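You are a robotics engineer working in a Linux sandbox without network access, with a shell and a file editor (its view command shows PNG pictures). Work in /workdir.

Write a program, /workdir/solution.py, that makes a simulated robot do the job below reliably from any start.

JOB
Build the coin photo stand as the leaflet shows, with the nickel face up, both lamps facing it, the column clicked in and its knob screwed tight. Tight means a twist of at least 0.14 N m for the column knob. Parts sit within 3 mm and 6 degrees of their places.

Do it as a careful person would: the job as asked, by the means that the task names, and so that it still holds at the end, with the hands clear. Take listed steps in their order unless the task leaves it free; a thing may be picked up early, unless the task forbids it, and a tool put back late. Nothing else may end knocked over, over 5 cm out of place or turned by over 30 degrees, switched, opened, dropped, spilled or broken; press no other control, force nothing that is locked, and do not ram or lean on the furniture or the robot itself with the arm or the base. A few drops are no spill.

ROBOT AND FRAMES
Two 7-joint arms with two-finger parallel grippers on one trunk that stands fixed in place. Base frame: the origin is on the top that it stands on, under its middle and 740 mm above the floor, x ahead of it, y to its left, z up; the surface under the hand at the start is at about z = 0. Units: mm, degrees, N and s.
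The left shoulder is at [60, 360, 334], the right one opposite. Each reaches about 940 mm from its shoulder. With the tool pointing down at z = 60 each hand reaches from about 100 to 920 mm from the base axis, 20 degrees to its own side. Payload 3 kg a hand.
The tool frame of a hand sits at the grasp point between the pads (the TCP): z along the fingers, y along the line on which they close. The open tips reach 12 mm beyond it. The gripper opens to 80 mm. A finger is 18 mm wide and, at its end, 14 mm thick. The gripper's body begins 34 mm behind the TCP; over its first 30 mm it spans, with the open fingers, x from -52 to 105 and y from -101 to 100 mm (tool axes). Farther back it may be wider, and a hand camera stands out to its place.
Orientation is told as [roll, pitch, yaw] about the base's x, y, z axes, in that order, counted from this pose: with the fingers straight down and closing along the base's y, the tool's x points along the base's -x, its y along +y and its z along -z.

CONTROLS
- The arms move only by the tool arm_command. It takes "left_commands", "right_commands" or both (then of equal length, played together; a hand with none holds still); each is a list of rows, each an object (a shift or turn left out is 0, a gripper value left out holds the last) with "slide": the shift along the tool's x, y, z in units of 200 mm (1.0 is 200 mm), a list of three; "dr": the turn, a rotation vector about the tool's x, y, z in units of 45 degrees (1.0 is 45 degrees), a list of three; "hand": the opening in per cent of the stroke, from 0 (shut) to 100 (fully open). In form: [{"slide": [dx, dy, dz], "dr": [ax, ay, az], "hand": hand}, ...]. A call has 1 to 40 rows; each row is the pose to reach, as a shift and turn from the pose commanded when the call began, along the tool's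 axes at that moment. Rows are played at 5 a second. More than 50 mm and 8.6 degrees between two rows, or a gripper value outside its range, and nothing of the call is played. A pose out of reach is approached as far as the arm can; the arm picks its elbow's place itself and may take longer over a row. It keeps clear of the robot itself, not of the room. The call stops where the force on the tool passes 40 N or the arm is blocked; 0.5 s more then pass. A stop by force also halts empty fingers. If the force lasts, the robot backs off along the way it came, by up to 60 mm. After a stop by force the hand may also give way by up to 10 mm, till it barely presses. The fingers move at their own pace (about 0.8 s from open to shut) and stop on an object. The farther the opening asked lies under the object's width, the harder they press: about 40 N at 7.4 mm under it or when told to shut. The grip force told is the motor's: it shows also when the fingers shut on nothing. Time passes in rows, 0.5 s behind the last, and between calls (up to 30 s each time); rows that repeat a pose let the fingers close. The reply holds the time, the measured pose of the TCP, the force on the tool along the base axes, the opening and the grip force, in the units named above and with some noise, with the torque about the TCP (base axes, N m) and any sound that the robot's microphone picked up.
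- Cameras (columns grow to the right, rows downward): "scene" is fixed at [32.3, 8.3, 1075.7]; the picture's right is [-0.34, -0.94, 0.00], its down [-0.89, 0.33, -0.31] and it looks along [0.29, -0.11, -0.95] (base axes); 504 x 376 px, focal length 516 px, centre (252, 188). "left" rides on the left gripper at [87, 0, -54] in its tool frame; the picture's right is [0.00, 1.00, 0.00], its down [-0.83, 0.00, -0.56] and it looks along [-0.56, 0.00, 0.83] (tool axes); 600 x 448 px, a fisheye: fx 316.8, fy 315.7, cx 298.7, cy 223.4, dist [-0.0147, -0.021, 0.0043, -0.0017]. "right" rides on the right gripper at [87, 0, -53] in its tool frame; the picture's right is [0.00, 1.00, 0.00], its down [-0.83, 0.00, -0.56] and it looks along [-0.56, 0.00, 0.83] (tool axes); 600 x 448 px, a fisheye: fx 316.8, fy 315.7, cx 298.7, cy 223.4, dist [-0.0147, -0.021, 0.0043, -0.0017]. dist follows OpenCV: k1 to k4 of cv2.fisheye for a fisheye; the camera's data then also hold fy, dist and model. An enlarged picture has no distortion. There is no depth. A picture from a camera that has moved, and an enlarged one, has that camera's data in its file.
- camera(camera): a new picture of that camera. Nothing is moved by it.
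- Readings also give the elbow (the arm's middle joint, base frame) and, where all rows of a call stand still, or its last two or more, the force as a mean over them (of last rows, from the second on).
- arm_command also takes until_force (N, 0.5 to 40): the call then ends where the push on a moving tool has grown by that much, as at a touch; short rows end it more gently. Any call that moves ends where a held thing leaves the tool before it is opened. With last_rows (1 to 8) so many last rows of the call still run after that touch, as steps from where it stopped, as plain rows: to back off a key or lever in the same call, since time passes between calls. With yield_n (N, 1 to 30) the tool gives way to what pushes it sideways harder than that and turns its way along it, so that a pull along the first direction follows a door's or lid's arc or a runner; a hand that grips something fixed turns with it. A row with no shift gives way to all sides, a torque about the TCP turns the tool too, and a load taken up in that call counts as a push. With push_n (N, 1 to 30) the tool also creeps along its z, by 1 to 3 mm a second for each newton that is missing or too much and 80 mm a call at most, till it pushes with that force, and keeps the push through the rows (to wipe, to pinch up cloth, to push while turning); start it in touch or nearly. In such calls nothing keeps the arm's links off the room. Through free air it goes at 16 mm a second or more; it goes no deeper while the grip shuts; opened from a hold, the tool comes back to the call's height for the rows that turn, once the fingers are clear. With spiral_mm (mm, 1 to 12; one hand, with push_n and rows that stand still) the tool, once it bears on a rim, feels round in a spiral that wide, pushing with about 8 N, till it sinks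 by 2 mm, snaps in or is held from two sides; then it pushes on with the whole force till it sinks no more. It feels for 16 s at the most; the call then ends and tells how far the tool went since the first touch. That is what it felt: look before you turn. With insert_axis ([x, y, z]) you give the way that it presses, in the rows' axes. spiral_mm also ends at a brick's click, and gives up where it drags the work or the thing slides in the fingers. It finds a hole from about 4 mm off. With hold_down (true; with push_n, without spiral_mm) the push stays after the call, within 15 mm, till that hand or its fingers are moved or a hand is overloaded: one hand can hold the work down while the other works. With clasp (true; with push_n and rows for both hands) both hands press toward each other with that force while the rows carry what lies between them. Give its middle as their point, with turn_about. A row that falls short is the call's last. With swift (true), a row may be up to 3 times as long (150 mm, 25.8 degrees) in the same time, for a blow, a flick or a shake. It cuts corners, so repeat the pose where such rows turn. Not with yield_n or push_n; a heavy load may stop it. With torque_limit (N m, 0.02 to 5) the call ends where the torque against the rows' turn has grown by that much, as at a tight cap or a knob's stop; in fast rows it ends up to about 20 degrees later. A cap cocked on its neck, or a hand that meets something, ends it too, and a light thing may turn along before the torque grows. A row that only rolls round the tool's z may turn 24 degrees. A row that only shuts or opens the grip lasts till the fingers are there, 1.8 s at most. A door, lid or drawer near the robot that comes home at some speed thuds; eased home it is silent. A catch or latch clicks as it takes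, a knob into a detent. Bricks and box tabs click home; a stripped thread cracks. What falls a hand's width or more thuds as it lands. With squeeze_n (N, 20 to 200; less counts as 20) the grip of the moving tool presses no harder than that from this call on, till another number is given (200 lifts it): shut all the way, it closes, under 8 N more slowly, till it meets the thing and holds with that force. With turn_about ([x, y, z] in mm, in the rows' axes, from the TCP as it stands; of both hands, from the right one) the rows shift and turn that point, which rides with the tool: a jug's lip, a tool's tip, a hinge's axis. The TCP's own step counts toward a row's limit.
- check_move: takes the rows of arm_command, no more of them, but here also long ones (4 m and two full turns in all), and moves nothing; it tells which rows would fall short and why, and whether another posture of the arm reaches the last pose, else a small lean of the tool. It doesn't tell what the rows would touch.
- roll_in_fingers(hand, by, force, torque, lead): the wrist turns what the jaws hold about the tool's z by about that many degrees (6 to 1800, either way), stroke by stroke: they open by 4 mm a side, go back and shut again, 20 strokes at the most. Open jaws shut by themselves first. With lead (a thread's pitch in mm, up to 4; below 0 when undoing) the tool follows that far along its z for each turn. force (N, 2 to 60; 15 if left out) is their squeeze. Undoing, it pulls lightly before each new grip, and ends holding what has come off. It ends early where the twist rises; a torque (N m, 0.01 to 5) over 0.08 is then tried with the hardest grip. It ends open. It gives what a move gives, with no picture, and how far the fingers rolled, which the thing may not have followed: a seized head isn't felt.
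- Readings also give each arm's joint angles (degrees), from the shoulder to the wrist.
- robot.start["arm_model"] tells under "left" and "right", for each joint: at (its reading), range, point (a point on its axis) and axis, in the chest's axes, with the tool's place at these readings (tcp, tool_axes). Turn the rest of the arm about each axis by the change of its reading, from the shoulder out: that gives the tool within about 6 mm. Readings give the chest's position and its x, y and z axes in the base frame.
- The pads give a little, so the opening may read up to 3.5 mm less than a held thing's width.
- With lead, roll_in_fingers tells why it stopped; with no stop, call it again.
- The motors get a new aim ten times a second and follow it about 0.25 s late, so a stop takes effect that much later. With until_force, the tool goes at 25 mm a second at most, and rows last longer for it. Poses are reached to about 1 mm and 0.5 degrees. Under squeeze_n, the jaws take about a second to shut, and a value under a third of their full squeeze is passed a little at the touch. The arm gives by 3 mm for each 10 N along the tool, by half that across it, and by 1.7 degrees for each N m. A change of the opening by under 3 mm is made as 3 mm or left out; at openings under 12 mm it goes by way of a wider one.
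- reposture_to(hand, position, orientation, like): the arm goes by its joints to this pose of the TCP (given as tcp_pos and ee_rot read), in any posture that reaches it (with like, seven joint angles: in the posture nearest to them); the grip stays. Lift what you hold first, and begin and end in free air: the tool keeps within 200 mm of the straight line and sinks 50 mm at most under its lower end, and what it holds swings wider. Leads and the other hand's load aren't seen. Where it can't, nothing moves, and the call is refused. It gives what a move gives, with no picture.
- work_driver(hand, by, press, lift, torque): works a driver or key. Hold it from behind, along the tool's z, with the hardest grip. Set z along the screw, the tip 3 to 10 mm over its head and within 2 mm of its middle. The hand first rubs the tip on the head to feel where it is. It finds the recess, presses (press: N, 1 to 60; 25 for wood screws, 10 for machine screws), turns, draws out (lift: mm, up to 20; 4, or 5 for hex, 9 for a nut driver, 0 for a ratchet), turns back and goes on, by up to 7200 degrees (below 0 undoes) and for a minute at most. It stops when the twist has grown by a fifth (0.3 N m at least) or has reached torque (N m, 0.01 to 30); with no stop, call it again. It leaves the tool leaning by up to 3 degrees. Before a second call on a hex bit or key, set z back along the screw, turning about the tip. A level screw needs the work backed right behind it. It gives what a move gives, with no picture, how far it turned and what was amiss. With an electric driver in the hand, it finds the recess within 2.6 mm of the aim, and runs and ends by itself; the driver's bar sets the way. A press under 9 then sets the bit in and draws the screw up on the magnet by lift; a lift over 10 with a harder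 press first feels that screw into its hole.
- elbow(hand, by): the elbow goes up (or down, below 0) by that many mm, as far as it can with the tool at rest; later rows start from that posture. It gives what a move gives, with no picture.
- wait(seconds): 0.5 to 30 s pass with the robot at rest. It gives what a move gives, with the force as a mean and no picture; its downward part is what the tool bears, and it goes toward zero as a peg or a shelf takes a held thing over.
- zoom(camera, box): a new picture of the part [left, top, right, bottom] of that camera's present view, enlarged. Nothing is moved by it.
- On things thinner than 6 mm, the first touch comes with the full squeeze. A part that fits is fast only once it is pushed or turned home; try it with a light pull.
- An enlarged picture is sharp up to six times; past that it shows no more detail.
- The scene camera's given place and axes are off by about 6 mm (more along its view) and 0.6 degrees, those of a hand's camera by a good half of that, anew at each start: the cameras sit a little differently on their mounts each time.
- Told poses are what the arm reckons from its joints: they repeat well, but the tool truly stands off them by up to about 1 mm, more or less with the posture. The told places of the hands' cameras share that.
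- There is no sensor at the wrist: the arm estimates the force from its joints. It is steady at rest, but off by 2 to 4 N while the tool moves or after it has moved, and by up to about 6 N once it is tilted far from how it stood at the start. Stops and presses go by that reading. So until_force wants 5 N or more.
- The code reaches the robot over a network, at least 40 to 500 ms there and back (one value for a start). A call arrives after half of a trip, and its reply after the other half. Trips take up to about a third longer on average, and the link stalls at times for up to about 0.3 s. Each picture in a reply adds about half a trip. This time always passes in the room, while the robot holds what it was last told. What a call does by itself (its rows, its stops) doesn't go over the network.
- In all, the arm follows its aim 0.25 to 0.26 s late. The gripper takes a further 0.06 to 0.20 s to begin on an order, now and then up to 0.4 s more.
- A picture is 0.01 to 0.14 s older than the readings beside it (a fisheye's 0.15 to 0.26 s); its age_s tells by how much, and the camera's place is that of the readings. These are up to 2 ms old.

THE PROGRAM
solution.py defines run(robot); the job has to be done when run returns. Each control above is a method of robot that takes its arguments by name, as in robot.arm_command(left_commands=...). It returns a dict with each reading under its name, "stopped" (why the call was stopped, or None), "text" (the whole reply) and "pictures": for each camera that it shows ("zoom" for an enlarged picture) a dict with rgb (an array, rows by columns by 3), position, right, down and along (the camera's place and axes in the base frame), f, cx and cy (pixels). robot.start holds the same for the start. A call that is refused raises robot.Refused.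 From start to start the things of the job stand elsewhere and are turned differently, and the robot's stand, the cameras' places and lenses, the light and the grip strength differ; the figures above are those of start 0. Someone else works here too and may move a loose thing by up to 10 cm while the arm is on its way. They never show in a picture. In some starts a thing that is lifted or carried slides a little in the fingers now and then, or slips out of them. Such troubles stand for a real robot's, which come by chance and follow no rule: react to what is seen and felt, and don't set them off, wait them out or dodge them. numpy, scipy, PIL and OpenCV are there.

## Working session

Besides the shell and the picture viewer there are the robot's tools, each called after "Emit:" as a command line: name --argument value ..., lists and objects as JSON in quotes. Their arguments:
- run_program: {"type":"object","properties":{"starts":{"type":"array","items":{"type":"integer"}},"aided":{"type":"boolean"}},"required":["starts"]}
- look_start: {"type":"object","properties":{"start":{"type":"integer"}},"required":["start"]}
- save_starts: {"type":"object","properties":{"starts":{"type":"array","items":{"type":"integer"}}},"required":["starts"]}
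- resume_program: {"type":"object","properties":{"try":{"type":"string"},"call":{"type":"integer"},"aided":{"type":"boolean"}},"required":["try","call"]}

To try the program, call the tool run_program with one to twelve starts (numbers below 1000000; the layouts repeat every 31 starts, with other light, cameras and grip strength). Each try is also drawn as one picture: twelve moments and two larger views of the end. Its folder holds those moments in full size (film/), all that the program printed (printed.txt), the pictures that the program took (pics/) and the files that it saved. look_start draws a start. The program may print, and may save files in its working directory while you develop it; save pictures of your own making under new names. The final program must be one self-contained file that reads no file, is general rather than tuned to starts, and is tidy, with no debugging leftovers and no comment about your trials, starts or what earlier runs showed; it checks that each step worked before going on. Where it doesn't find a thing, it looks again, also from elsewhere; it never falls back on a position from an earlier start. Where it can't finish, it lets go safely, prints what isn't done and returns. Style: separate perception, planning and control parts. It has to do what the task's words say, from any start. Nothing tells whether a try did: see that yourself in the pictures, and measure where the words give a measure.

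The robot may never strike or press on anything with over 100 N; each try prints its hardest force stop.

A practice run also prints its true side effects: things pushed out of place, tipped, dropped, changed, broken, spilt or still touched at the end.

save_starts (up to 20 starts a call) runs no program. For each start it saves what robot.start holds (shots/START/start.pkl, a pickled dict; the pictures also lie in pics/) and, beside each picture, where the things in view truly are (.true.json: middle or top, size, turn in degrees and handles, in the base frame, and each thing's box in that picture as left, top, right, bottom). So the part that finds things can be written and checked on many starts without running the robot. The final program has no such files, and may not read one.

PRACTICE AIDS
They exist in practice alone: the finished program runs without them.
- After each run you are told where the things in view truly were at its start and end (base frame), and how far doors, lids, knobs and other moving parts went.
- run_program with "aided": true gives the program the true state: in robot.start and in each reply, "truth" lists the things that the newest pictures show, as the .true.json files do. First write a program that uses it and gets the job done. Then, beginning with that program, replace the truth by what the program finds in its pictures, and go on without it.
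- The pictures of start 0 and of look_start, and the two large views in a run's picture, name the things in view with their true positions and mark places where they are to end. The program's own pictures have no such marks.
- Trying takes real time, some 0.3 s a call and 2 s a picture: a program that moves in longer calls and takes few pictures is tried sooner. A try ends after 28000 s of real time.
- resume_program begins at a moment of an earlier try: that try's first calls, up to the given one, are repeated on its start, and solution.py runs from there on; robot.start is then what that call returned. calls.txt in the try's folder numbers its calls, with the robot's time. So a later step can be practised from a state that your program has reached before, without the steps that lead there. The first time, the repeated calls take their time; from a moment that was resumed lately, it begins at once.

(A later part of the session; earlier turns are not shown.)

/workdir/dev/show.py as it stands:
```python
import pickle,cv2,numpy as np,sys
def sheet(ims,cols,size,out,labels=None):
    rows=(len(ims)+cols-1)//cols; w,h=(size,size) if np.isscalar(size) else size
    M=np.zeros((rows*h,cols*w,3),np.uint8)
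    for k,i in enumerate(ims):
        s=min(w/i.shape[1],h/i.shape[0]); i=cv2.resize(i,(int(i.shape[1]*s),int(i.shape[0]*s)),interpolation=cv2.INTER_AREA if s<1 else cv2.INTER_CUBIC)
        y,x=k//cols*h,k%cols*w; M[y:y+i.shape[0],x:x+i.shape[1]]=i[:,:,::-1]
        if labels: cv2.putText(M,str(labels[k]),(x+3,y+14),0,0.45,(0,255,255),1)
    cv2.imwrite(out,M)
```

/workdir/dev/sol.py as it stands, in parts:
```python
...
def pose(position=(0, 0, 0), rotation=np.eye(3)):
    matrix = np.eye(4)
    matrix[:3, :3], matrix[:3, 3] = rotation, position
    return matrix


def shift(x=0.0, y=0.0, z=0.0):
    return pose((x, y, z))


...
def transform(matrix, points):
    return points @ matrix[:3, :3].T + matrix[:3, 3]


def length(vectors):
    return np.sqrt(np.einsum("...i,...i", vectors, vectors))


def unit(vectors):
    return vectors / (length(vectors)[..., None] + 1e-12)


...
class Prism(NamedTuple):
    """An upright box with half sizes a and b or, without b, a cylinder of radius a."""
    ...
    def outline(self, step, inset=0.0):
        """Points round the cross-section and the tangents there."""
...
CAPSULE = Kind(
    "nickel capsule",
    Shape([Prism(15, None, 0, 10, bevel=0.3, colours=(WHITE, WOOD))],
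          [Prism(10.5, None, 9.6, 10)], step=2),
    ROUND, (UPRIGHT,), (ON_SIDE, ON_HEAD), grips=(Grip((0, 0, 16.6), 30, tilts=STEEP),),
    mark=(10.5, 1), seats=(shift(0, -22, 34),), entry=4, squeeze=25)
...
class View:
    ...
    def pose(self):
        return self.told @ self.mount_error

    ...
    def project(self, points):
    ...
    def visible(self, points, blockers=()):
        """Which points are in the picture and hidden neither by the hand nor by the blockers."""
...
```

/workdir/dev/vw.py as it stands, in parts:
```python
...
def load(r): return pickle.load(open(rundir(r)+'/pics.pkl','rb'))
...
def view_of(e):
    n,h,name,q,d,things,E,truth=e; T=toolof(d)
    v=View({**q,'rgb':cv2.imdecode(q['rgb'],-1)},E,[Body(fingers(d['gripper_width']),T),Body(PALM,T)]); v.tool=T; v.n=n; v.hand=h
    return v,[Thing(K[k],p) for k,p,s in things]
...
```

```bash
cd /workdir && export OMP_NUM_THREADS=1 && ls runs/025_start11/pics | grep png | sed -n 14,40p | tr '\n' ' ' && python3 - <<'E'
import cv2, numpy as np
ims=[]
for n in ("086","134"):
    import glob
    f=glob.glob(f"runs/025_start11/pics/{n}_zoom.png")
    if f: ims.append(cv2.resize(cv2.imread(f[0]),(600,600)))
print(len(ims))
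E
grep -n "camera" runs/025_start11/log.txt | head -20
```

```text
055_right.png 056_zoom.png 062_right.png 063_zoom.png 074_left.png 075_zoom.png 078_left.png 079_zoom.png 084_left.png 085_zoom.png 091_left.png 092_zoom.png 105_right.png 106_zoom.png 118_right.png 119_zoom.png 120_zoom.png 137_left.png 138_zoom.png 139_zoom.png 144_left.png 145_zoom.png 146_zoom.png 156_left.png 157_zoom.png 166_right.png 167_zoom.png 0
7:8 camera
11:13 camera
13:16 camera
15:19 camera
22:27 camera
26:32 camera
28:35 camera
30:38 camera
33:   # found camera parts board 0.63 [ 330.86 -316.2    12.75] [-0. -0.  1.]
34:   # found camera arm 0.97 [ 270.28 -278.03   17.86] [-0.01  0.01  1.  ]
38:   # found macro camera 0.71 [ 331.88 -420.54   48.1 ] [-0.    0.01  1.  ]
46:42 camera
48:46 camera
52:52 camera
59:61 camera
61:65 camera
64:70 camera
69:76 camera
81:88 camera
91:99 camera
```

```bash
cd /workdir/dev && export OMP_NUM_THREADS=1 && python3 vw.py 025_start11 77 134 raw
```

```text
(no output)
```

View /workdir/dev/m.png

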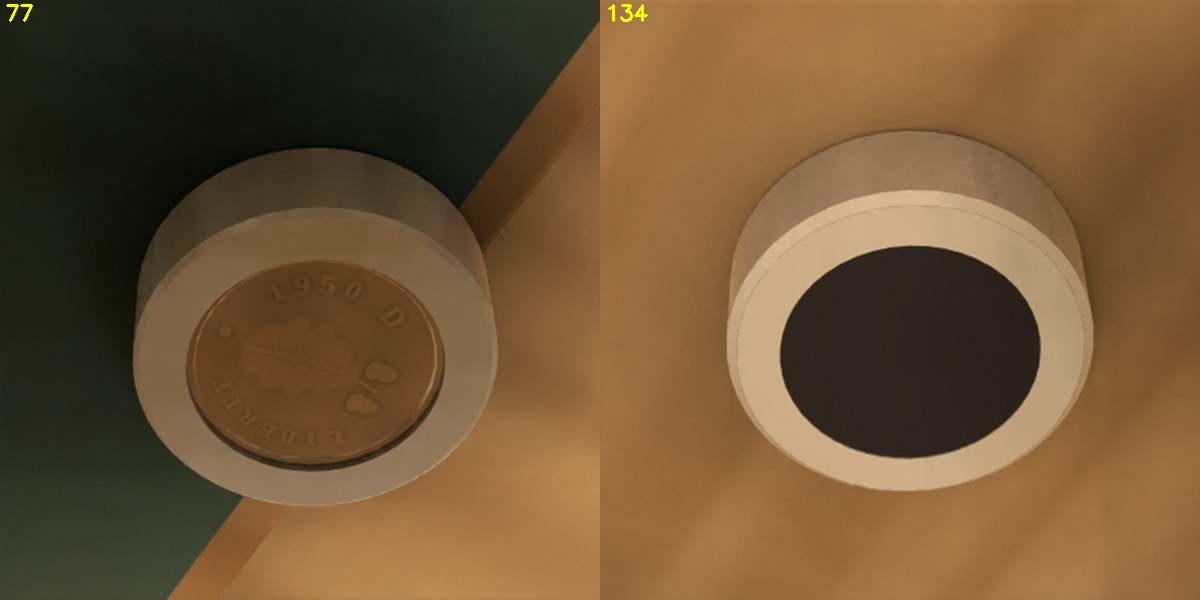

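```bash
cd /workdir && cat src/c_view.py | sed -n 1,140p; ls -la runs/*/pics.pkl | awk '{print $5, $9}'
```

```text
# ======================================================================================
# Perception: pictures and edges
# ======================================================================================

# For each colour, against the table's wood: mean and spread of log(R/G), log(B/G), log brightness.
PALETTE = np.array([
    [(0.00, 0.01, -0.10), (0.06, 0.09, 0.40)], [(-0.42, 0.20, -0.70), (0.06, 0.06, 0.35)],
    [(-0.14, 0.20, -1.10), (0.09, 0.13, 0.38)], [(-0.20, 0.36, -0.05), (0.04, 0.05, 0.22)],
    [(-0.17, 0.25, 0.35), (0.06, 0.07, 0.25)], [(0.58, 0.18, -0.35), (0.20, 0.12, 0.45)],
    [(0.24, 0.35, -0.80), (0.12, 0.07, 0.30)], [(-0.45, 0.62, -0.50), (0.16, 0.15, 0.45)]], np.float32)
HEADINGS = 8


def as_bytes(shares):
    return np.rint(255 * shares).astype(np.uint8)


class View:
    """A picture from a hand camera, with the means to project into it and measure its edges."""

    def __init__(self, picture, mount_error, hand_bodies=()):
        self.rgb, self.mount_error = picture["rgb"], mount_error
        axes = np.array([picture["right"], picture["down"], picture["along"]]).T
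        self.told = pose(picture["position"], Rotation.from_matrix(axes).as_matrix())
        self.focal = np.array([picture["f"], picture.get("fy", picture["f"])])
        self.middle = np.array([picture["cx"], picture["cy"]]) - 0.5
        self.distortion = picture.get("dist")
        self.size = np.array(self.rgb.shape[1::-1])
        self.pyramid = [cv2.GaussianBlur(np.log(self.rgb.astype(np.float32) + 14), (0, 0), 0.6)]
        for _ in range(4):
            self.pyramid.append(cv2.pyrDown(self.pyramid[-1]))
        self.edge_maps = {}
        rows, columns = np.indices(self.rgb.shape[:2])
        self.clear = as_bytes(~self.covered(hand_bodies))
        self.clear[:3] = self.clear[-3:] = self.clear[:, :3] = self.clear[:, -3:] = 0
        if self.distortion is not None:
            self.clear[np.hypot(columns - self.middle[0], rows - self.middle[1]) > 0.97 * self.focal[0]] = 0

    @property
    def pose(self):
        return self.told @ self.mount_error

    def covered(self, bodies):
        """The pixels that show any of these bodies."""
        mask = np.zeros((*self.rgb.shape[:2], 1), np.uint8)
        for body in bodies:
            for solid in body.shape.solids:
                pixels = self.project(transform(body.pose, solid.rims()))
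                cv2.fillConvexPoly(mask, cv2.convexHull(np.clip(pixels, -9e3, 9e3).astype(np.int32)), 1)
        return mask > 0

    @cached_property
    def colours(self):
        """For each pixel, how likely each colour is."""
        logs = np.log(cv2.GaussianBlur(self.rgb.astype(np.float32), (0, 0), 0.7) + 8)
        red, green, blue = np.moveaxis(logs, 2, 0)
        features = np.stack([red - green, blue - green, logs.mean(2)], 2)
        wooden = (abs(red - green - 0.3) < 0.19) & (abs(green - blue - 0.55) < 0.25) & (green > 4)
        features -= np.median(features[wooden], 0) if wooden.any() else 0
        misses = np.dstack([length((features - mean) / deviation) for mean, deviation in PALETTE])
        odds = (1 + misses ** 2 / 8) ** -6 / np.sqrt(PALETTE[:, 1].prod(1))
        return as_bytes(odds / odds.sum(2, keepdims=True))

    def edge_map(self, reach):
        """For each pixel and heading, how well an edge shows within `reach` pixels."""
        if reach not in self.edge_maps:
            image = cv2.GaussianBlur(self.pyramid[0], (0, 0), 0.3 + reach / 5)
            dx, dy = (cv2.Sobel(image, -1, *order, scale=(1 + reach / 4) / 8) for order in ((1, 0), (0, 1)))
            angles = np.arange(HEADINGS, dtype=np.float32) * np.pi / HEADINGS
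            slopes = np.stack([((np.cos(a) * dy - np.sin(a) * dx) ** 2).sum(2) for a in angles], 2)
            strongest = slopes.max(2, keepdims=True)
            shown = (slopes / (strongest + 1e-9)) ** 3 * strongest / (strongest + 0.07 ** 2)
            shown = cv2.dilate(shown, cv2.getStructuringElement(cv2.MORPH_ELLIPSE, (reach | 1,) * 2))
            self.edge_maps[reach] = as_bytes(cv2.GaussianBlur(shown, (0, 0), reach / 3))
        return self.edge_maps[reach]

    def sample(self, layers, pixels, layer=slice(None)):
        """The values, from 0 to 1, that layers of bytes hold at some pixels."""
        columns, rows = (np.minimum(np.maximum(pixels[..., axis] + 0.5, 0), self.size[axis] - 1).astype(int)
                         for axis in (0, 1))
        return layers[rows, columns, layer] / np.float32(255)

    def project(self, points):
        camera = self.pose
        local = (points - camera[:3, 3]) @ camera[:3, :3]
        radius = np.hypot(local[..., 0], local[..., 1]) + 1e-9
        angle = np.arctan2(radius, local[..., 2])
        if self.distortion is None:
            stretch = np.tan(np.minimum(angle, 1.5))
        else:
            square, (k1, k2, k3, k4) = np.minimum(angle, 1.2) ** 2, self.distortion
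            stretch = angle * (1 + square * (k1 + square * (k2 + square * (k3 + square * k4))))
        return self.middle + self.focal * local[..., :2] * (stretch / radius)[..., None]

    def visible(self, points, blockers=()):
        """Which points are in the picture and hidden neither by the hand nor by the blockers."""
        seen, eye = self.sample(self.clear, self.project(points), 0) > 0, self.pose[:3, 3]
        ways = unit(points - eye)
        for body in blockers:
            to_body = body.centre - eye
            near = seen & ((ways @ to_body) ** 2 > to_body @ to_body - body.shape.radius ** 2)
            if near.any():
                seen[near] = ~body.hides(points[near], eye)
        return seen

    def edge_points(self, body, blockers=()):
        """A body's visible edge points and their directions, in the body's own frame."""
        points, tangents = body.edges(self.pose[:3, 3])
        seen = self.visible(transform(body.pose, points), blockers)
        return points[seen], tangents[seen]

    def find_edges(self, points, tangents, width):
        """Looks across each expected edge for a real one within about `width` mm.

        Returns the direction of the search, the distance found along it, how well an edge
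        shows there (0 to 1) and the size of a pixel in mm.
        """
        across = unit(cross(points - self.pose[:3, 3], tangents))
        pixels = self.project(points)
        along = unit(self.project(points + 0.1 * tangents) - pixels)
        normal = along[:, ::-1] * (1, -1)
        scale = np.sum((self.project(points + 0.1 * across) - pixels) * normal, axis=1) / 0.1
        normal, scale = normal * np.sign(scale)[:, None], np.abs(scale) + 1e-6
        width_px = max(width * np.median(scale), 0.8)
        step = max(0.8, width_px / 4)
        level = min(int(np.log2(step / 0.8)), len(self.pyramid) - 1)
        steps = np.arange(-int(2.5 * width_px / step) - 2, int(2.5 * width_px / step) + 3) * step
        profile = 0
        for slide in np.arange(-2, 3) * 1.3 * step:
            grid = (pixels + slide * along)[:, None] + steps[:, None] * normal[:, None]
            profile = profile + cv2.remap(self.pyramid[level], (grid / 2 ** level).astype(np.float32),
                                          None, cv2.INTER_LINEAR, borderMode=cv2.BORDER_REPLICATE)
        slope = length(profile[:, 2:] - profile[:, :-2]) / 5
        before, peak, after = slope[:, :-2], slope[:, 1:-1], slope[:, 2:]
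        is_peak = (peak > before) & (peak >= after)
        bend = np.where(is_peak, before - 2 * peak + after, -1)
        where = steps[2:-2] + is_peak * step * (before - after) / (2 * bend)
        weights = is_peak * peak ** 2 / (peak ** 2 + 0.12 ** 2) * np.exp(-(where / width_px) ** 2 / 2)
5 runs/010_start8/pics.pkl
1736585 runs/011_start8/pics.pkl
14797294 runs/013_start8/pics.pkl
31356080 runs/017_start5/pics.pkl
28987636 runs/017_start9/pics.pkl
26086643 runs/021_start4/pics.pkl
34856627 runs/025_start11/pics.pkl
14660698 runs/025_start6/pics.pkl
26463318 runs/025_start8/pics.pkl
```

```bash
cd /workdir/dev && ls -t | head -30; cat common.py; grep -l mark_evidence *.py; cat ../runs/024_start1/pics/091_*.json 2>/dev/null | head -c 900; ls ../runs
```

```text
m.png
sol.py
exp1.py
t19.py
t15.py
src_bak_024
t16.py
t18.py
t17.py
src_bak_023
src_bak_022
pl_a.txt
pl_b.txt
o2.txt
o1.txt
t14.py
t13.py
t12.py
t11.py
t7b.py
tail.py
edit.py
t10.py
t9.pkl
t9.py
t8.py
solution_backup.py
t7.py
mem.py
t6.py
import sys,pickle,json,glob,time,os
sys.path.insert(0,'/workdir/dev')
from sol import *
import sol
from show import sheet
np.set_printoptions(suppress=True,precision=2,linewidth=200)
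NAMES={'photo stand base':BASE,'coin stage':STAGE,'nickel capsule':CAPSULE,'diffuser tube':TUBE,'plug-in lamp':LAMP,'height spacer':SPACER,'camera arm':ARM,'macro camera':CAMERA,'square column':COLUMN,'column knob':KNOB,'photo stand leaflet':LEAFLET,'stage parts board':STAGE_BOARD,'camera parts board':CAMERA_BOARD}
def truth_of(s):
    out={}
    for f in glob.glob(f'/workdir/shots/{s}/pics/*.true.json'):
        t=json.load(open(f)); t=t if isinstance(t,list) else t['things']
        for e in t:
            if e['name'] in NAMES: out[(e['name'],tuple(e['centre']))]=e
    return list(out.values())
def draw(view,bodies,blockers=(),col=(0,255,255),im=None,k=1):
    im=cv2.resize(view.rgb,None,fx=k,fy=k,interpolation=cv2.INTER_CUBIC) if im is None else im
    for b in bodies:
        P,_=view.edge_points(b,[o for o in blockers if o is not b])
        for u,v in view.project(transform(b.pose,P)): cv2.circle(im,(int(((u+.5)*k-.5)*16),int(((v+.5)*k-.5)*16)),12,col,-1,cv2.LINE_AA,4)
    return im
def survey(s):
    D=pickle.load(open(f'/workdir/runs/008_start{s}/data.pkl','rb')); E={h:np.eye(4) for h in('left','right')}; V=[]
    for h,n,p,T,q in D:
        if n=='wide': v=View(p,E[h],[Body(fingers(80),T),Body(PALM,T)]); v.hand=h; V.append(v)
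    return V,E
STARTS=(0,1,2,3,4,5,6,8,9,10,12,13)
sol.py
t13.py
002_start1
003_start15
004_start15
005_start15
006_start15
006_start3
007_start15
007_start3
008_start0
008_start1
008_start10
008_start12
008_start13
008_start2
008_start3
008_start4
008_start5
008_start6
008_start8
008_start9
009_start10
010_start8
011_start8
012_start8
013_start8
014_start8
015_start8
016_start1
016_start2
016_start3
016_start8
017_start10
017_start11
017_start12
017_start5
017_start7
017_start9
018_start8
019_start8
020_start0
020_start1
020_start11
020_start13
020_start14
020_start15
020_start2
020_start3
020_start4
020_start5
020_start6
020_start9
021_start11
021_start14
021_start4
021_start5
021_start6
021_start9
022_start0
023_start0
023_start11
023_start14
023_start4
023_start5
023_start6
024_start1
024_start14
024_start2
024_start4
024_start5
024_start6
025_start11
025_start6
025_start8
```

```bash
cd /workdir/dev && cat t13.py; echo ------; cat t16.py; echo -----; cat t19.py; ls ../runs/024_start1/pics | sed -n 40,44p; cat ../runs/024_start1/pics/$(ls ../runs/024_start1/pics | grep zoom.json | head -1)
```

```text
from vw import *
for r in ['023_start0','023_start4','023_start5','023_start6','023_start11','023_start14','017_start7','017_start10','017_start12','021_start9']:
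    out={STAGE:[],CAPSULE:[],KNOB:[]}
    for e in load(r):
        if e[2]!='zoom' or e[4]['gripper_width']<36: continue
        v,th=view_of(e)
        for c in th:
            if c.kind in out and length(v.project(c.centre)-v.size/2)<40 and (length(v.tool[:3,3]-c.centre)>25) and len(out[c.kind])<6:
                out[c.kind].append('%d:%.2f'%(e[0],mark_evidence(c,[v],[t.bulk for t in th if t is not c])))
    print(r,'S',*out[STAGE],'C',*out[CAPSULE],' K',*out[KNOB])
------
from vw import *
w=world_at_end('024_start6'); k=w.the(KNOB)
k.pose=shift(211,-479,17)@turn(Y,-26)@shift(z=-10)
def show(tr): return tr and (tr.pick.side,round(tr.cost,1),angle_between(tr.pick.tool[:3,2],-Z).round(),tr.pick.posture.round(),tr.seat is not None,tr.goal[:3,3].round(),tr.goal[2,2].round(2))
for f in (plan_usual,plan_moving):
    t0=time.time(); print(f.__name__,show(f(w,k,EITHER)),time.time()-t0,flush=True)
w.forget(w.the(CAMERA))
for f in (plan_usual,plan_moving):
    t0=time.time(); print('no camera',f.__name__,show(f(w,k,EITHER)),time.time()-t0,flush=True)
-----
from pl import *
w=world_of(0)
for k in (KNOB,CAPSULE,STAGE):
    t=w.the(k); old=t.pose; t.pose=resting(k,turn(Z,-90)@ON_SIDE,(520,-460),0); unroll(t); res=[]
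    for first in sorted(holds_with_room(w,t),key=lambda hold: hold.cost - 6 * hold.tool[2, 2])[:60:2]:
        hand = [Body(shape, first.tool) for shape in (fingers(first.width), fingers(first.width + 13), PALM, WRIST)]
        found = [hold._replace(tool=twin @ hold.tool) for hold in usual_holds(k) if hold.tool[2, 2] < -0.6 for twin in k.twins]
        c=[spare_room(np.array([x.tool @ shift(z=-b) for b in (0, 20, 50)]), x.width + 13, None, hand).min() for x in found]; i=np.argmax(c)
        res.append((round(np.degrees(np.arcsin(first.tool[2,2]))),int(np.sign(first.tool[2,0])),round(float(c[i]),1),round(angle_between(found[i].tool[:3,2],-Z))))
    print(k.name,res); t.pose=oldls: cannot access '../runs/024_start1/pics': No such file or directory
ls: cannot access '../runs/024_start1/pics': No such file or directory
cat: ../runs/024_start1/pics/: No such file or directory
```

```bash
cd /workdir && for d in runs/*; do n=$(ls $d/pics 2>/dev/null | wc -l); echo -n "$(basename $d):$n "; done; df -h /workdir | tail -1; du -sh runs
```

```text
002_start1:1 003_start15:0 004_start15:0 005_start15:0 006_start15:0 006_start3:0 007_start15:0 007_start3:0 008_start0:0 008_start1:0 008_start10:0 008_start12:0 008_start13:0 008_start2:0 008_start3:0 008_start4:0 008_start5:0 008_start6:0 008_start8:0 008_start9:0 009_start10:0 010_start8:0 011_start8:0 012_start8:0 013_start8:0 014_start8:0 015_start8:0 016_start1:0 016_start2:0 016_start3:0 016_start8:0 017_start10:0 017_start11:0 017_start12:0 017_start5:0 017_start7:0 017_start9:0 018_start8:0 019_start8:0 020_start0:0 020_start1:0 020_start11:0 020_start13:0 020_start14:0 020_start15:0 020_start2:0 020_start3:0 020_start4:0 020_start5:0 020_start6:0 020_start9:0 021_start11:0 021_start14:0 021_start4:0 021_start5:0 021_start6:0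 021_start9:0 022_start0:0 023_start0:0 023_start11:0 023_start14:0 023_start4:0 023_start5:0 023_start6:0 024_start1:0 024_start14:0 024_start2:0 024_start4:0 024_start5:0 024_start6:0 025_start11:202 025_start6:88 025_start8:146 /dev/vda        252G  2.0G   80G   3% /
507M	runs
```

```bash
cd /workdir/dev && export OMP_NUM_THREADS=1 && cat > t20.py <<'E'
from vw import *
ims=[]
def ring(r): return Prism(r,None,0,0).outline(1)[0]
for r in ['013_start8','017_start5','017_start9','021_start4','025_start11','025_start6','025_start8']:
    out=[]
    for e in load(r):
        if e[2]!='zoom': continue
        v,th=view_of(e)
        for c in th:
            if c.kind is CAPSULE and length(v.project(c.centre)-v.size/2)<60:
                facing = unit(v.pose[:3, 3] - c.centre) @ c.pose[:3, 2]
                if abs(facing)<0.3: continue
                face=c.pose@shift(z=10*(facing>0)); bl=[t.bulk for t in th if t is not c]
                vis=v.visible(transform(face,ring(10.5)),bl).mean()
                if vis<0.6: continue
                def val(rs):
                    p=v.project(transform(face,np.concatenate([ring(x) for x in rs]))); p=np.clip(p,0,v.size-1).astype(int); return v.pyramid[0][p[:,1],p[:,0]].mean(1)
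                a=val((2,4,6,8)); b=val((12.3,12.8))
                out.append('%d:f%.2f d%.2f s%.3f'%(e[0],facing,np.median(a)-np.median(b),np.abs(np.diff(a)).mean()))
                p=v.project(transform(face,ring(17))); lo=np.maximum(p.min(0),0).astype(int); hi=p.max(0).astype(int)
                im=cv2.resize(v.rgb[lo[1]:hi[1],lo[0]:hi[0]],(150,150)); cv2.putText(im,'%s %d'%(r[:3],e[0]),(2,12),0,.4,(255,255,0),1); ims.append(im)
    print(r,*out,sep=' | ')
sheet(ims,9,(150,150),'m.png')
E
python3 t20.py
```

```text
013_start8 | 125:f0.80 d-0.08 s0.034 | 131:f0.98 d-0.32 s0.032 | 138:f0.74 d-0.29 s0.034
017_start5 | 131:f0.81 d0.10 s0.016 | 138:f1.00 d-0.29 s0.046 | 155:f0.81 d0.10 s0.017 | 162:f0.96 d-0.68 s0.038 | 180:f0.81 d0.12 s0.020 | 188:f0.96 d-0.60 s0.043 | 210:f0.81 d0.13 s0.025 | 217:f0.96 d-0.58 s0.044 | 232:f0.81 d0.12 s0.019 | 239:f1.00 d-0.27 s0.051 | 254:f0.81 d0.08 s0.012 | 263:f1.00 d-0.19 s0.041 | 285:f0.81 d0.11 s0.021 | 293:f0.96 d-0.55 s0.039 | 316:f0.81 d0.13 s0.017 | 323:f0.96 d-0.85 s0.041 | 338:f0.81 d0.11 s0.017 | 346:f0.47 d-0.46 s0.037 | 360:f0.81 d0.09 s0.016 | 367:f0.47 d-0.53 s0.030
017_start9 | 116:f0.57 d-0.46 s0.023 | 120:f0.54 d-0.54 s0.021 | 125:f0.45 d-0.37 s0.021 | 136:f0.56 d-0.48 s0.023 | 140:f0.54 d-0.53 s0.019 | 146:f0.54 d-0.53 s0.020 | 152:f0.64 d-0.55 s0.028 | 162:f0.43 d-0.37 s0.021 | 173:f0.56 d-0.48 s0.024 | 177:f0.53 d-0.53 s0.029 | 187:f0.92 d-0.09 s0.026 | 202:f0.52 d-0.43 s0.042 | 206:f0.55 d-0.58 s0.030 | 212:f0.94 d-0.33 s0.034 | 222:f0.52 d0.16 s0.085 | 226:f0.55 d0.21 s0.078 | 240:f0.81 d-0.24 s0.031 | 246:f1.00 d-0.04 s0.031 | 256:f0.81 d-0.25 s0.027 | 262:f0.99 d-0.06 s0.034 | 277:f0.82 d-0.04 s0.021 | 286:f0.82 d-0.05 s0.023
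021_start4 | 116:f0.83 d-0.27 s0.032 | 121:f0.75 d-0.17 s0.054 | 131:f0.61 d0.15 s0.050 | 132:f0.61 d0.14 s0.054 | 136:f0.61 d0.19 s0.041 | 137:f0.61 d0.18 s0.041 | 146:f0.82 d0.35 s0.048 | 180:f0.82 d0.71 s0.042
025_start11 | 77:f0.82 d-0.37 s0.028 | 89:f-0.74 d-0.00 s0.044 | 101:f-0.60 d0.05 s0.034 | 116:f0.60 d-1.07 s0.040 | 117:f0.60 d-1.06 s0.032 | 123:f0.57 d-0.73 s0.036 | 124:f0.57 d-0.74 s0.038 | 134:f0.82 d-1.27 s0.015
025_start6 | 116:f0.99 d-0.29 s0.042 | 125:f0.53 d-0.36 s0.039 | 140:f-0.65 d-0.17 s0.041 | 154:f-0.58 d-0.00 s0.035
025_start8 | 80:f0.81 d-0.20 s0.021 | 90:f-0.73 d0.04 s0.052 | 103:f-0.59 d-0.20 s0.030 | 119:f0.62 d-1.35 s0.032 | 120:f0.62 d-1.36 s0.038
```

View /workdir/dev/m.png

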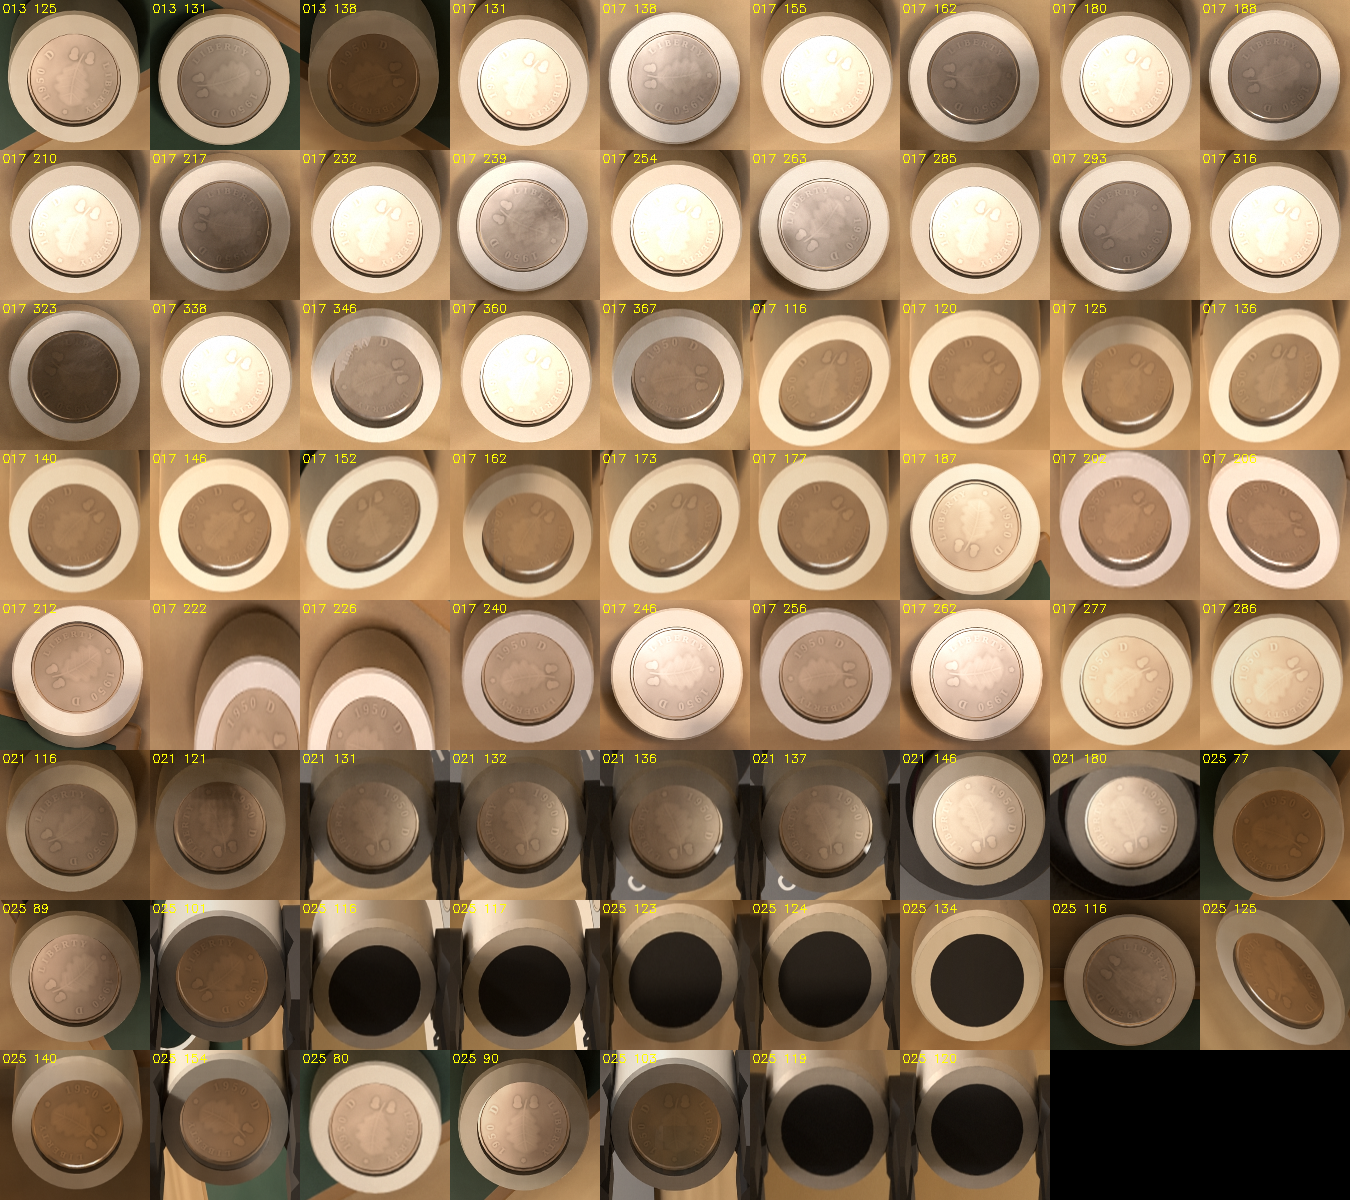

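```bash
cd /workdir && cat src/d_detect.py; sed -n 140,206p src/c_view.py; sed -n '/MEND knob/,/SPOIL coin/p' runs/025_start11/log.txt | cut -c1-150
```

```text
# ======================================================================================
# Perception: finding things
# ======================================================================================

FOUND = 0.42
WORK_AREA = (np.arange(100.0, 700.0, 4), np.arange(-680.0, 640.0, 4))


def resting(kind, rotation, place, floor):
    """The pose of a thing that rests on a floor, with its centre over a place."""
    centre = transform(rotation, kind.shape.centre)
    lowest = transform(rotation, kind.shape.vertices)[:, 2].min()
    return shift(place[0] - centre[0], place[1] - centre[1], floor - lowest) @ rotation


def thin_out(count, limit):
    return np.linspace(0, count - 1, min(count, limit)).astype(int)


def headings_of(directions):
    return np.rint(np.arctan2(directions[..., 1], directions[..., 0]) * HEADINGS / np.pi).astype(int) % HEADINGS


def colour_seeds(kind, views, known, limit):
    """Places where the views agree on a patch of a thing's colours that no known thing explains."""
    colours = list({solid.colours[0] for solid in kind.shape.solids if solid.colours} - {WOOD})
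    heights = ([z for z in (8.0, 20, 34, 48, 72) if z < 2 * kind.shape.radius] if kind.seats
               else [transform(kind.rests[0], kind.shape.centre)[2]])
    grid = np.stack(np.meshgrid(*WORK_AREA, heights, indexing="ij"), -1)
    explained = [ROBOT_FEET, *(thing for thing in known if thing.kind.seats or thing.kind is LEAFLET)]
    total = 0
    for view in views:
        clear = view.clear[..., 0] * ~ndimage.binary_dilation(view.covered(explained)[..., 0], iterations=3)
        patches = as_bytes(np.sqrt(np.minimum(view.colours[..., colours].sum(2) / 255, 1)))
        layers = np.dstack([patches, view.edge_map(4).max(2) if kind.seats else clear, clear])
        total = total + view.sample(layers & clear[..., None], view.project(grid))
    patches, edges = (total[..., layer] / (total[..., 2] + 0.5) for layer in (0, 1))
    patches = patches ** 3 * edges
    for thing in known:
        near = patches > 0.02
        patches[near] *= thing.distance(grid[near]) > (5 if thing.kind is BASE else -1)
    blur = np.sort(kind.shape.high - kind.shape.low)[1] / 9
    best = ndimage.gaussian_filter(patches, (blur, blur, 0)).max(2)
    peaks = (best == ndimage.maximum_filter(best, int(2 * blur) + 1)) & (best > 0.05 * best.max())
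    return grid[:, :, 0][peaks][np.argsort(-best[peaks])[:limit]]


def match(thing, view, offsets, tolerance, blockers, limit):
    """How well a thing, moved by each offset, meets a view's edges and colours; and its share in view."""
    eye, centre = view.pose[:3, 3], thing.centre
    shifts = (view.project(centre + offsets) - view.project(centre))[:, None]
    points, tangents = thing.edges(eye)
    some = thin_out(len(points), limit)
    points, tangents = transform(thing.pose, points[some]), tangents[some] @ thing.pose[:3, :3].T
    seen = view.visible(points, blockers)
    if seen.sum() < 8:
        return np.zeros(len(offsets)), 0.0
    points, tangents = points[seen], tangents[seen]
    pixels = view.project(points)
    headings = headings_of(view.project(points + tangents) - pixels)
    reach = 2 ** round(np.log2(max(2, tolerance * view.focal[0] / length(centre - eye))))
    score = view.sample(view.edge_map(reach), pixels + shifts, headings).mean(1)
    if thing.kind.paint is not None:
        skin, paint = thing.kind.paint
        some = thin_out(len(skin), 2 * limit)
        skin, paint = transform(thing.pose, skin[some]), paint[some]
        shown = view.visible(skin, (thing, *blockers))
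        inside = view.sample(view.colours, view.project(skin[shown]) + shifts)
        inside = (inside * paint[shown]).sum((1, 2)) / (shown.sum() + 1e-6)
        across = 1.6 * tolerance * unit(cross(points - eye, tangents))
        halo = np.concatenate([points + across, points - across])
        halo = halo[~thing.hides(2 * halo - eye, eye, 0)]
        outside = view.sample(view.colours, view.project(halo) + shifts, thing.shape.solids[0].colours[0])
        score = score * (0.15 + inside) * (1 - outside.sum(1) / (len(halo) + 1))
    return score, seen.mean()


def rate(thing, views, blockers, offsets=np.zeros((1, 3)), tolerance=2.5, limit=200):
    scores, shares = zip(*(match(thing, view, offsets, tolerance, blockers, limit) for view in views))
    return np.square(shares) @ np.array(scores) / (np.square(shares).sum() + 0.1)


def best_views(kind, place, views, count):
    """The wide views that show the most of a thing's surroundings, from nearest."""
    around = place * (1, 1, 0) + 0.6 * kind.shape.radius * np.array([X, -X, Y, -Y, Z, 0 * Z])
    worth = {view: view.visible(around).mean() ** 2 / length(view.pose[:3, 3] - place)
             for view in views if view.distortion is not None}
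    return [view for view in sorted(worth, key=worth.get, reverse=True)[:count] if worth[view]]


def slide(things, views, tolerance, steps):
    """Each thing with its score, shifted over the table to where it fits best."""
    offsets = tolerance * np.array([(x, y, 0) for x in range(-steps, steps + 1)
                                    for y in range(-steps, steps + 1)])
    scores = [rate(thing, views, (), offsets, tolerance, 50) for thing in things]
    return [(score.max(), thing.at(pose(offsets[score.argmax()]) @ thing.pose))
            for score, thing in zip(scores, things)]


def trials(kind, rest, seed, tolerance, floor):
    """A thing at a seed in all the headings that can be told apart."""
    upright = abs(rest[2, 2]) > 0.999
    reach = length(((kind.shape.vertices - kind.shape.centre) @ rest[:3, :3].T)[:, :2]).max()
    span = 360 / kind.symmetry if upright else 180 if kind.reversible and kind.symmetry > 1 else 360
    headings = [0] if upright and kind.round else spread(0, span, 150 * tolerance / reach)
    return [Thing(kind, resting(kind, turn(Z, heading) @ rest, seed, floor)) for heading in headings]


def ranked(scored):
    return sorted(scored, key=lambda entry: -entry[0])


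def search(kind, views, known, seeds, rests, count=1):
    """The things of a kind near these seeds that fit the views best, each with its score."""
    tolerance = np.clip(kind.shape.radius / 14, 3, 12)
    if kind is BASE:
        known = [other for other in known if other.seat is None]
    blockers = [other for other in known if other.shape.high[2] > 30]
    guesses, fitted, chosen = [], [], []
    for seed in seeds:
        near = best_views(kind, seed, views, 3)
        on_base = any(other.kind is BASE and other.distance(seed * (1, 1, 0) + 12 * Z) < 0 for other in known)
        floor = 0 if not kind.seats else BASE.shape.solids[0].z1 if on_base else BOARD_TOP / 2
        for rest in rests if near else ():
            guesses += ranked(slide(trials(kind, rest, seed, tolerance, floor), near, tolerance, 8))[:3]
    for _, thing in ranked(guesses)[:8 * count]:
        near = best_views(kind, thing.centre, views, 5)
        if not near:
            continue
        if tolerance > 5:
            turned = [thing.at(about(thing.centre, turn(Z, by)) @ thing.pose) for by in range(-8, 9, 2)]
            thing = ranked(slide(turned, near, 4, round(tolerance / 2)))[0][1]
        lean, rise = (8, 4) if kind.seats else (0.1, 0.3)
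        fit_pose(thing, near, (3, 1.8, 1), thing.pose, (20, 20, rise, lean, lean, 20), blockers)
        thing.views = near
        if not overlaps(thing, known):
            fitted.append((rate(thing, near, blockers)[0], thing))
    for score, thing in ranked(fitted):
        if len(chosen) < count and not overlaps(thing, [other for _, other in chosen]):
            chosen.append((score, thing))
    return chosen


def find(kind, views, known, count=1, hints=()):
    """The things of a kind that the views show, each with its score; fewer if some don't show."""
    if kind is COLUMN:
        seeds = [(thing.pose @ COLUMN_HOLDER)[:3, 3] for thing in known if thing.kind is CAMERA_BOARD]
        seeds += [hint + 45 * (x * X + y * Y) for hint in hints for x in range(-2, 3) for y in range(-2, 3)]
    elif kind is LEAFLET:       # its colour also fills the space behind it
        seeds = [seed - nearer * X for seed in colour_seeds(kind, views, known, 3) for nearer in (130, 50, 210)]
    else:
        seeds = [*hints, *colour_seeds(kind, views, known, 14)]
    usual = 8 if kind.round else 2 + count
    found = []
    for some, rests in ((seeds[:usual], kind.rests), (seeds[usual:], kind.rests), (seeds, kind.rare_rests)):
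        if len(found) < count:
            others = [*known, *(thing for _, thing in found)]
            found += [(score, thing) for score, thing in search(kind, views, others, some, rests, count)
                      if score > FOUND]
    return ranked(found)[:count]


def overlaps(thing, others):
    """Whether a good part of a thing lies inside others, or the other way round."""
    def buried(one, other):
        return np.mean(other.distance(transform(one.pose, one.shape.skin[0])) < 0) > 0.25
    return any(buried(thing, other) and other.kind.seats or other.distance(thing.centre) < -1.5
               or other.kind.seats and buried(other, thing) for other in others)


def find_wall(views):
    """Where the wall on the right meets the table."""
    line = np.stack(np.meshgrid(np.arange(180.0, 740, 8), np.arange(NEAREST_WALL + 20, -900, -3), [0]), -1)[:, :, 0]
    shown = count = 0
    for view in views:
        pixels = view.project(line)
        seen = view.sample(view.clear, pixels, 0)
        shown += (seen * view.sample(view.edge_map(4), pixels, headings_of(view.project(line + X) - pixels))).sum(1)
        count += seen.sum(1)
    score = shown / (count + 10)
    return line[score.argmax(), 0, 1] + 10 if score.max() > 0.55 else NEAREST_WALL
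        weights = is_peak * peak ** 2 / (peak ** 2 + 0.12 ** 2) * np.exp(-(where / width_px) ** 2 / 2)
        offsets = (weights ** 2 * where).sum(1) / ((weights ** 2).sum(1) + 1e-9) / scale
        return across, offsets, weights.max(1), 1 / scale


def edge_equations(view, body, edges, width, frame):
    """The normal equations for the twist, in `frame`, that brings a body onto a view's edges."""
    points, tangents = transform(body.pose, edges[0]), edges[1] @ body.pose[:3, :3].T
    if len(points) == 0:
        return np.zeros((0, 6)), np.zeros(0), np.zeros(0), np.zeros(0)
    across, offsets, strength, pixel = view.find_edges(points, tangents, width)
    across = across @ frame[:3, :3]
    lever = np.radians(cross(transform(inverse(frame), points), across))
    weights = strength / (0.3 ** 2 + (0.6 * pixel) ** 2 + (0.5 * width) ** 2) / 4
    return np.hstack([across, lever]), offsets, weights, strength


def fit_pose(body, views, widths, prior, spreads, blockers=(), axes=np.eye(3)):
    """Moves a body till its edges meet those in the views; returns the share that they support.

    `prior` is the expected pose and `spreads` how far it may be off, along and about `axes`.
    """
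    stiffness = np.diag(1 / np.square(spreads))
    if body.kind.round:
        stiffness[3:, 3:] += 100 * np.outer(prior[:3, 2] @ axes, prior[:3, 2] @ axes)
    strengths = [np.zeros(0)]
    for width in widths:
        edges = [view.edge_points(body, blockers) for view in views]
        for _ in range(3):
            frame = pose(body.centre, axes)
            back = pose_to_twist(inverse(frame) @ prior @ inverse(body.pose) @ frame)
            matrix, vector, strengths = stiffness.copy(), stiffness @ back, [np.zeros(0)]
            for view, seen in zip(views, edges):
                rows, offsets, weights, strength = edge_equations(view, body, seen, width, frame)
                matrix += rows.T @ (rows * weights[:, None])
                vector += rows.T @ (offsets * weights)
                strengths.append(strength)
            twist = np.linalg.solve(matrix, vector)
            body.pose = frame @ twist_to_pose(twist) @ inverse(frame) @ body.pose
            if np.abs(twist).max() < 0.04 * width:
                break
    strengths = np.concatenate(strengths)
    return strengths.sum() / (len(strengths) + 10)


def calibrate(base, views, widths, blockers=()):
    """Finds how the cameras sit on their mounts, and the base's pose, from views of the base."""
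    errors = list({id(view.mount_error): view.mount_error for view in views}.values())
    spreads = np.concatenate([(50, 50, 0.3, 0.05, 0.05, 20), *[(3, 3, 6, 0.4, 0.4, 0.4)] * len(errors)])
    stiffness = 1 / np.square(spreads)
    for width in np.repeat(widths, 2):
        frame = pose(base.centre)
        level = pose(base.pose[:3, 3] * (1, 1, 0), (align(base.pose[:3, 2], Z) @ base.pose)[:3, :3])
        back = [pose_to_twist(inverse(frame) @ level @ inverse(base.pose) @ frame)]
        back += [-pose_to_twist(error) for error in errors]
        matrix, vector = np.diag(stiffness), stiffness * np.concatenate(back)
        for view in views:
            edges = view.edge_points(base, blockers)
            rows, offsets, weights, _ = edge_equations(view, base, edges, width, frame)
            own = -edge_equations(view, base, edges, width, view.pose)[0]
            rows = np.hstack([rows, *(own * (error is view.mount_error) for error in errors)])
            matrix += rows.T @ (rows * weights[:, None])
            vector += rows.T @ (offsets * weights)
        first, *others = np.linalg.solve(matrix, vector).reshape(-1, 6)
        base.pose = frame @ twist_to_pose(first) @ inverse(frame) @ base.pose
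        for error, twist in zip(errors, others):
            error[:] = error @ twist_to_pose(twist)
   # == MEND knob 0
200 t304 repo r  [246.1 232.4  82.9] [ 14.  11. 114.] q [51,44,25,93,-16,65,-32] w 48.3 g 0.1 F [ 0.4 -0.7  0.7] M [-0.14  0.2  -0.05] dq1  
201 t306 repo r  [288.5 201.9 118.8] [  0. -12. 120.] q [51,26,16,120,6,28,-61] w 48.3 g 0.0 F [-1.   1.5 -1.3] M [-0.26 -0.08 -0.18] dq1  
203 camera
   # inspect 0.63 [-9.53  2.3   1.29]
   # SETBACK the knob is not where it was
205 t309 repo r  [289.  202.2 240.6] [  0. -12. 120.] q [48,14,18,118,8,42,-60] w 48.3 g 0.1 F [-0.4  1.  -0.6] M [-0.07  0.12 -0.04] dq0  
206 t310 repo r  [330.4 129.9 218.9] [  0. -12. 120.] q [50,8,10,128,15,39,-72] w 48.3 g 0.1 F [1.4 2.5 0.2] M [-0.41  0.13  0.05] dq2  
208 camera
209 t314 repo r  [360.  240.4 218.3] [   0.  -12. -150.] q [46,36,20,85,-6,72,-144] w 48.3 g 0.0 F [0.6 0.6 0.5] M [-0.22  0.06  0.  ] dq0  
211 camera
212 t319 repo r  [298.9 202.9 214.5] [ -1.   2. 136.] q [60,18,8,112,-6,50,-65] w 48.3 g 0.0 F [-0.8  2.8  0.3] M [-0.31  0.02 -0.05] dq2  
213 t321 repo r  [249.9 130.6 218.1] [ -0. -12.  60.] q [71,2,-2,139,-4,27,12] w 48.3 g 0.1 F [-0.4  1.7  0.5] M [-0.43 -0.13 -0.1 ] dq8  
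215 camera
   # found knob 0.45 [281.12 203.62  17.34] [ 0.02 -0.3   0.95]
   # == SPOIL coin stage 1 [306.21 127.51  18.25] [-0.  0.  1.]
```

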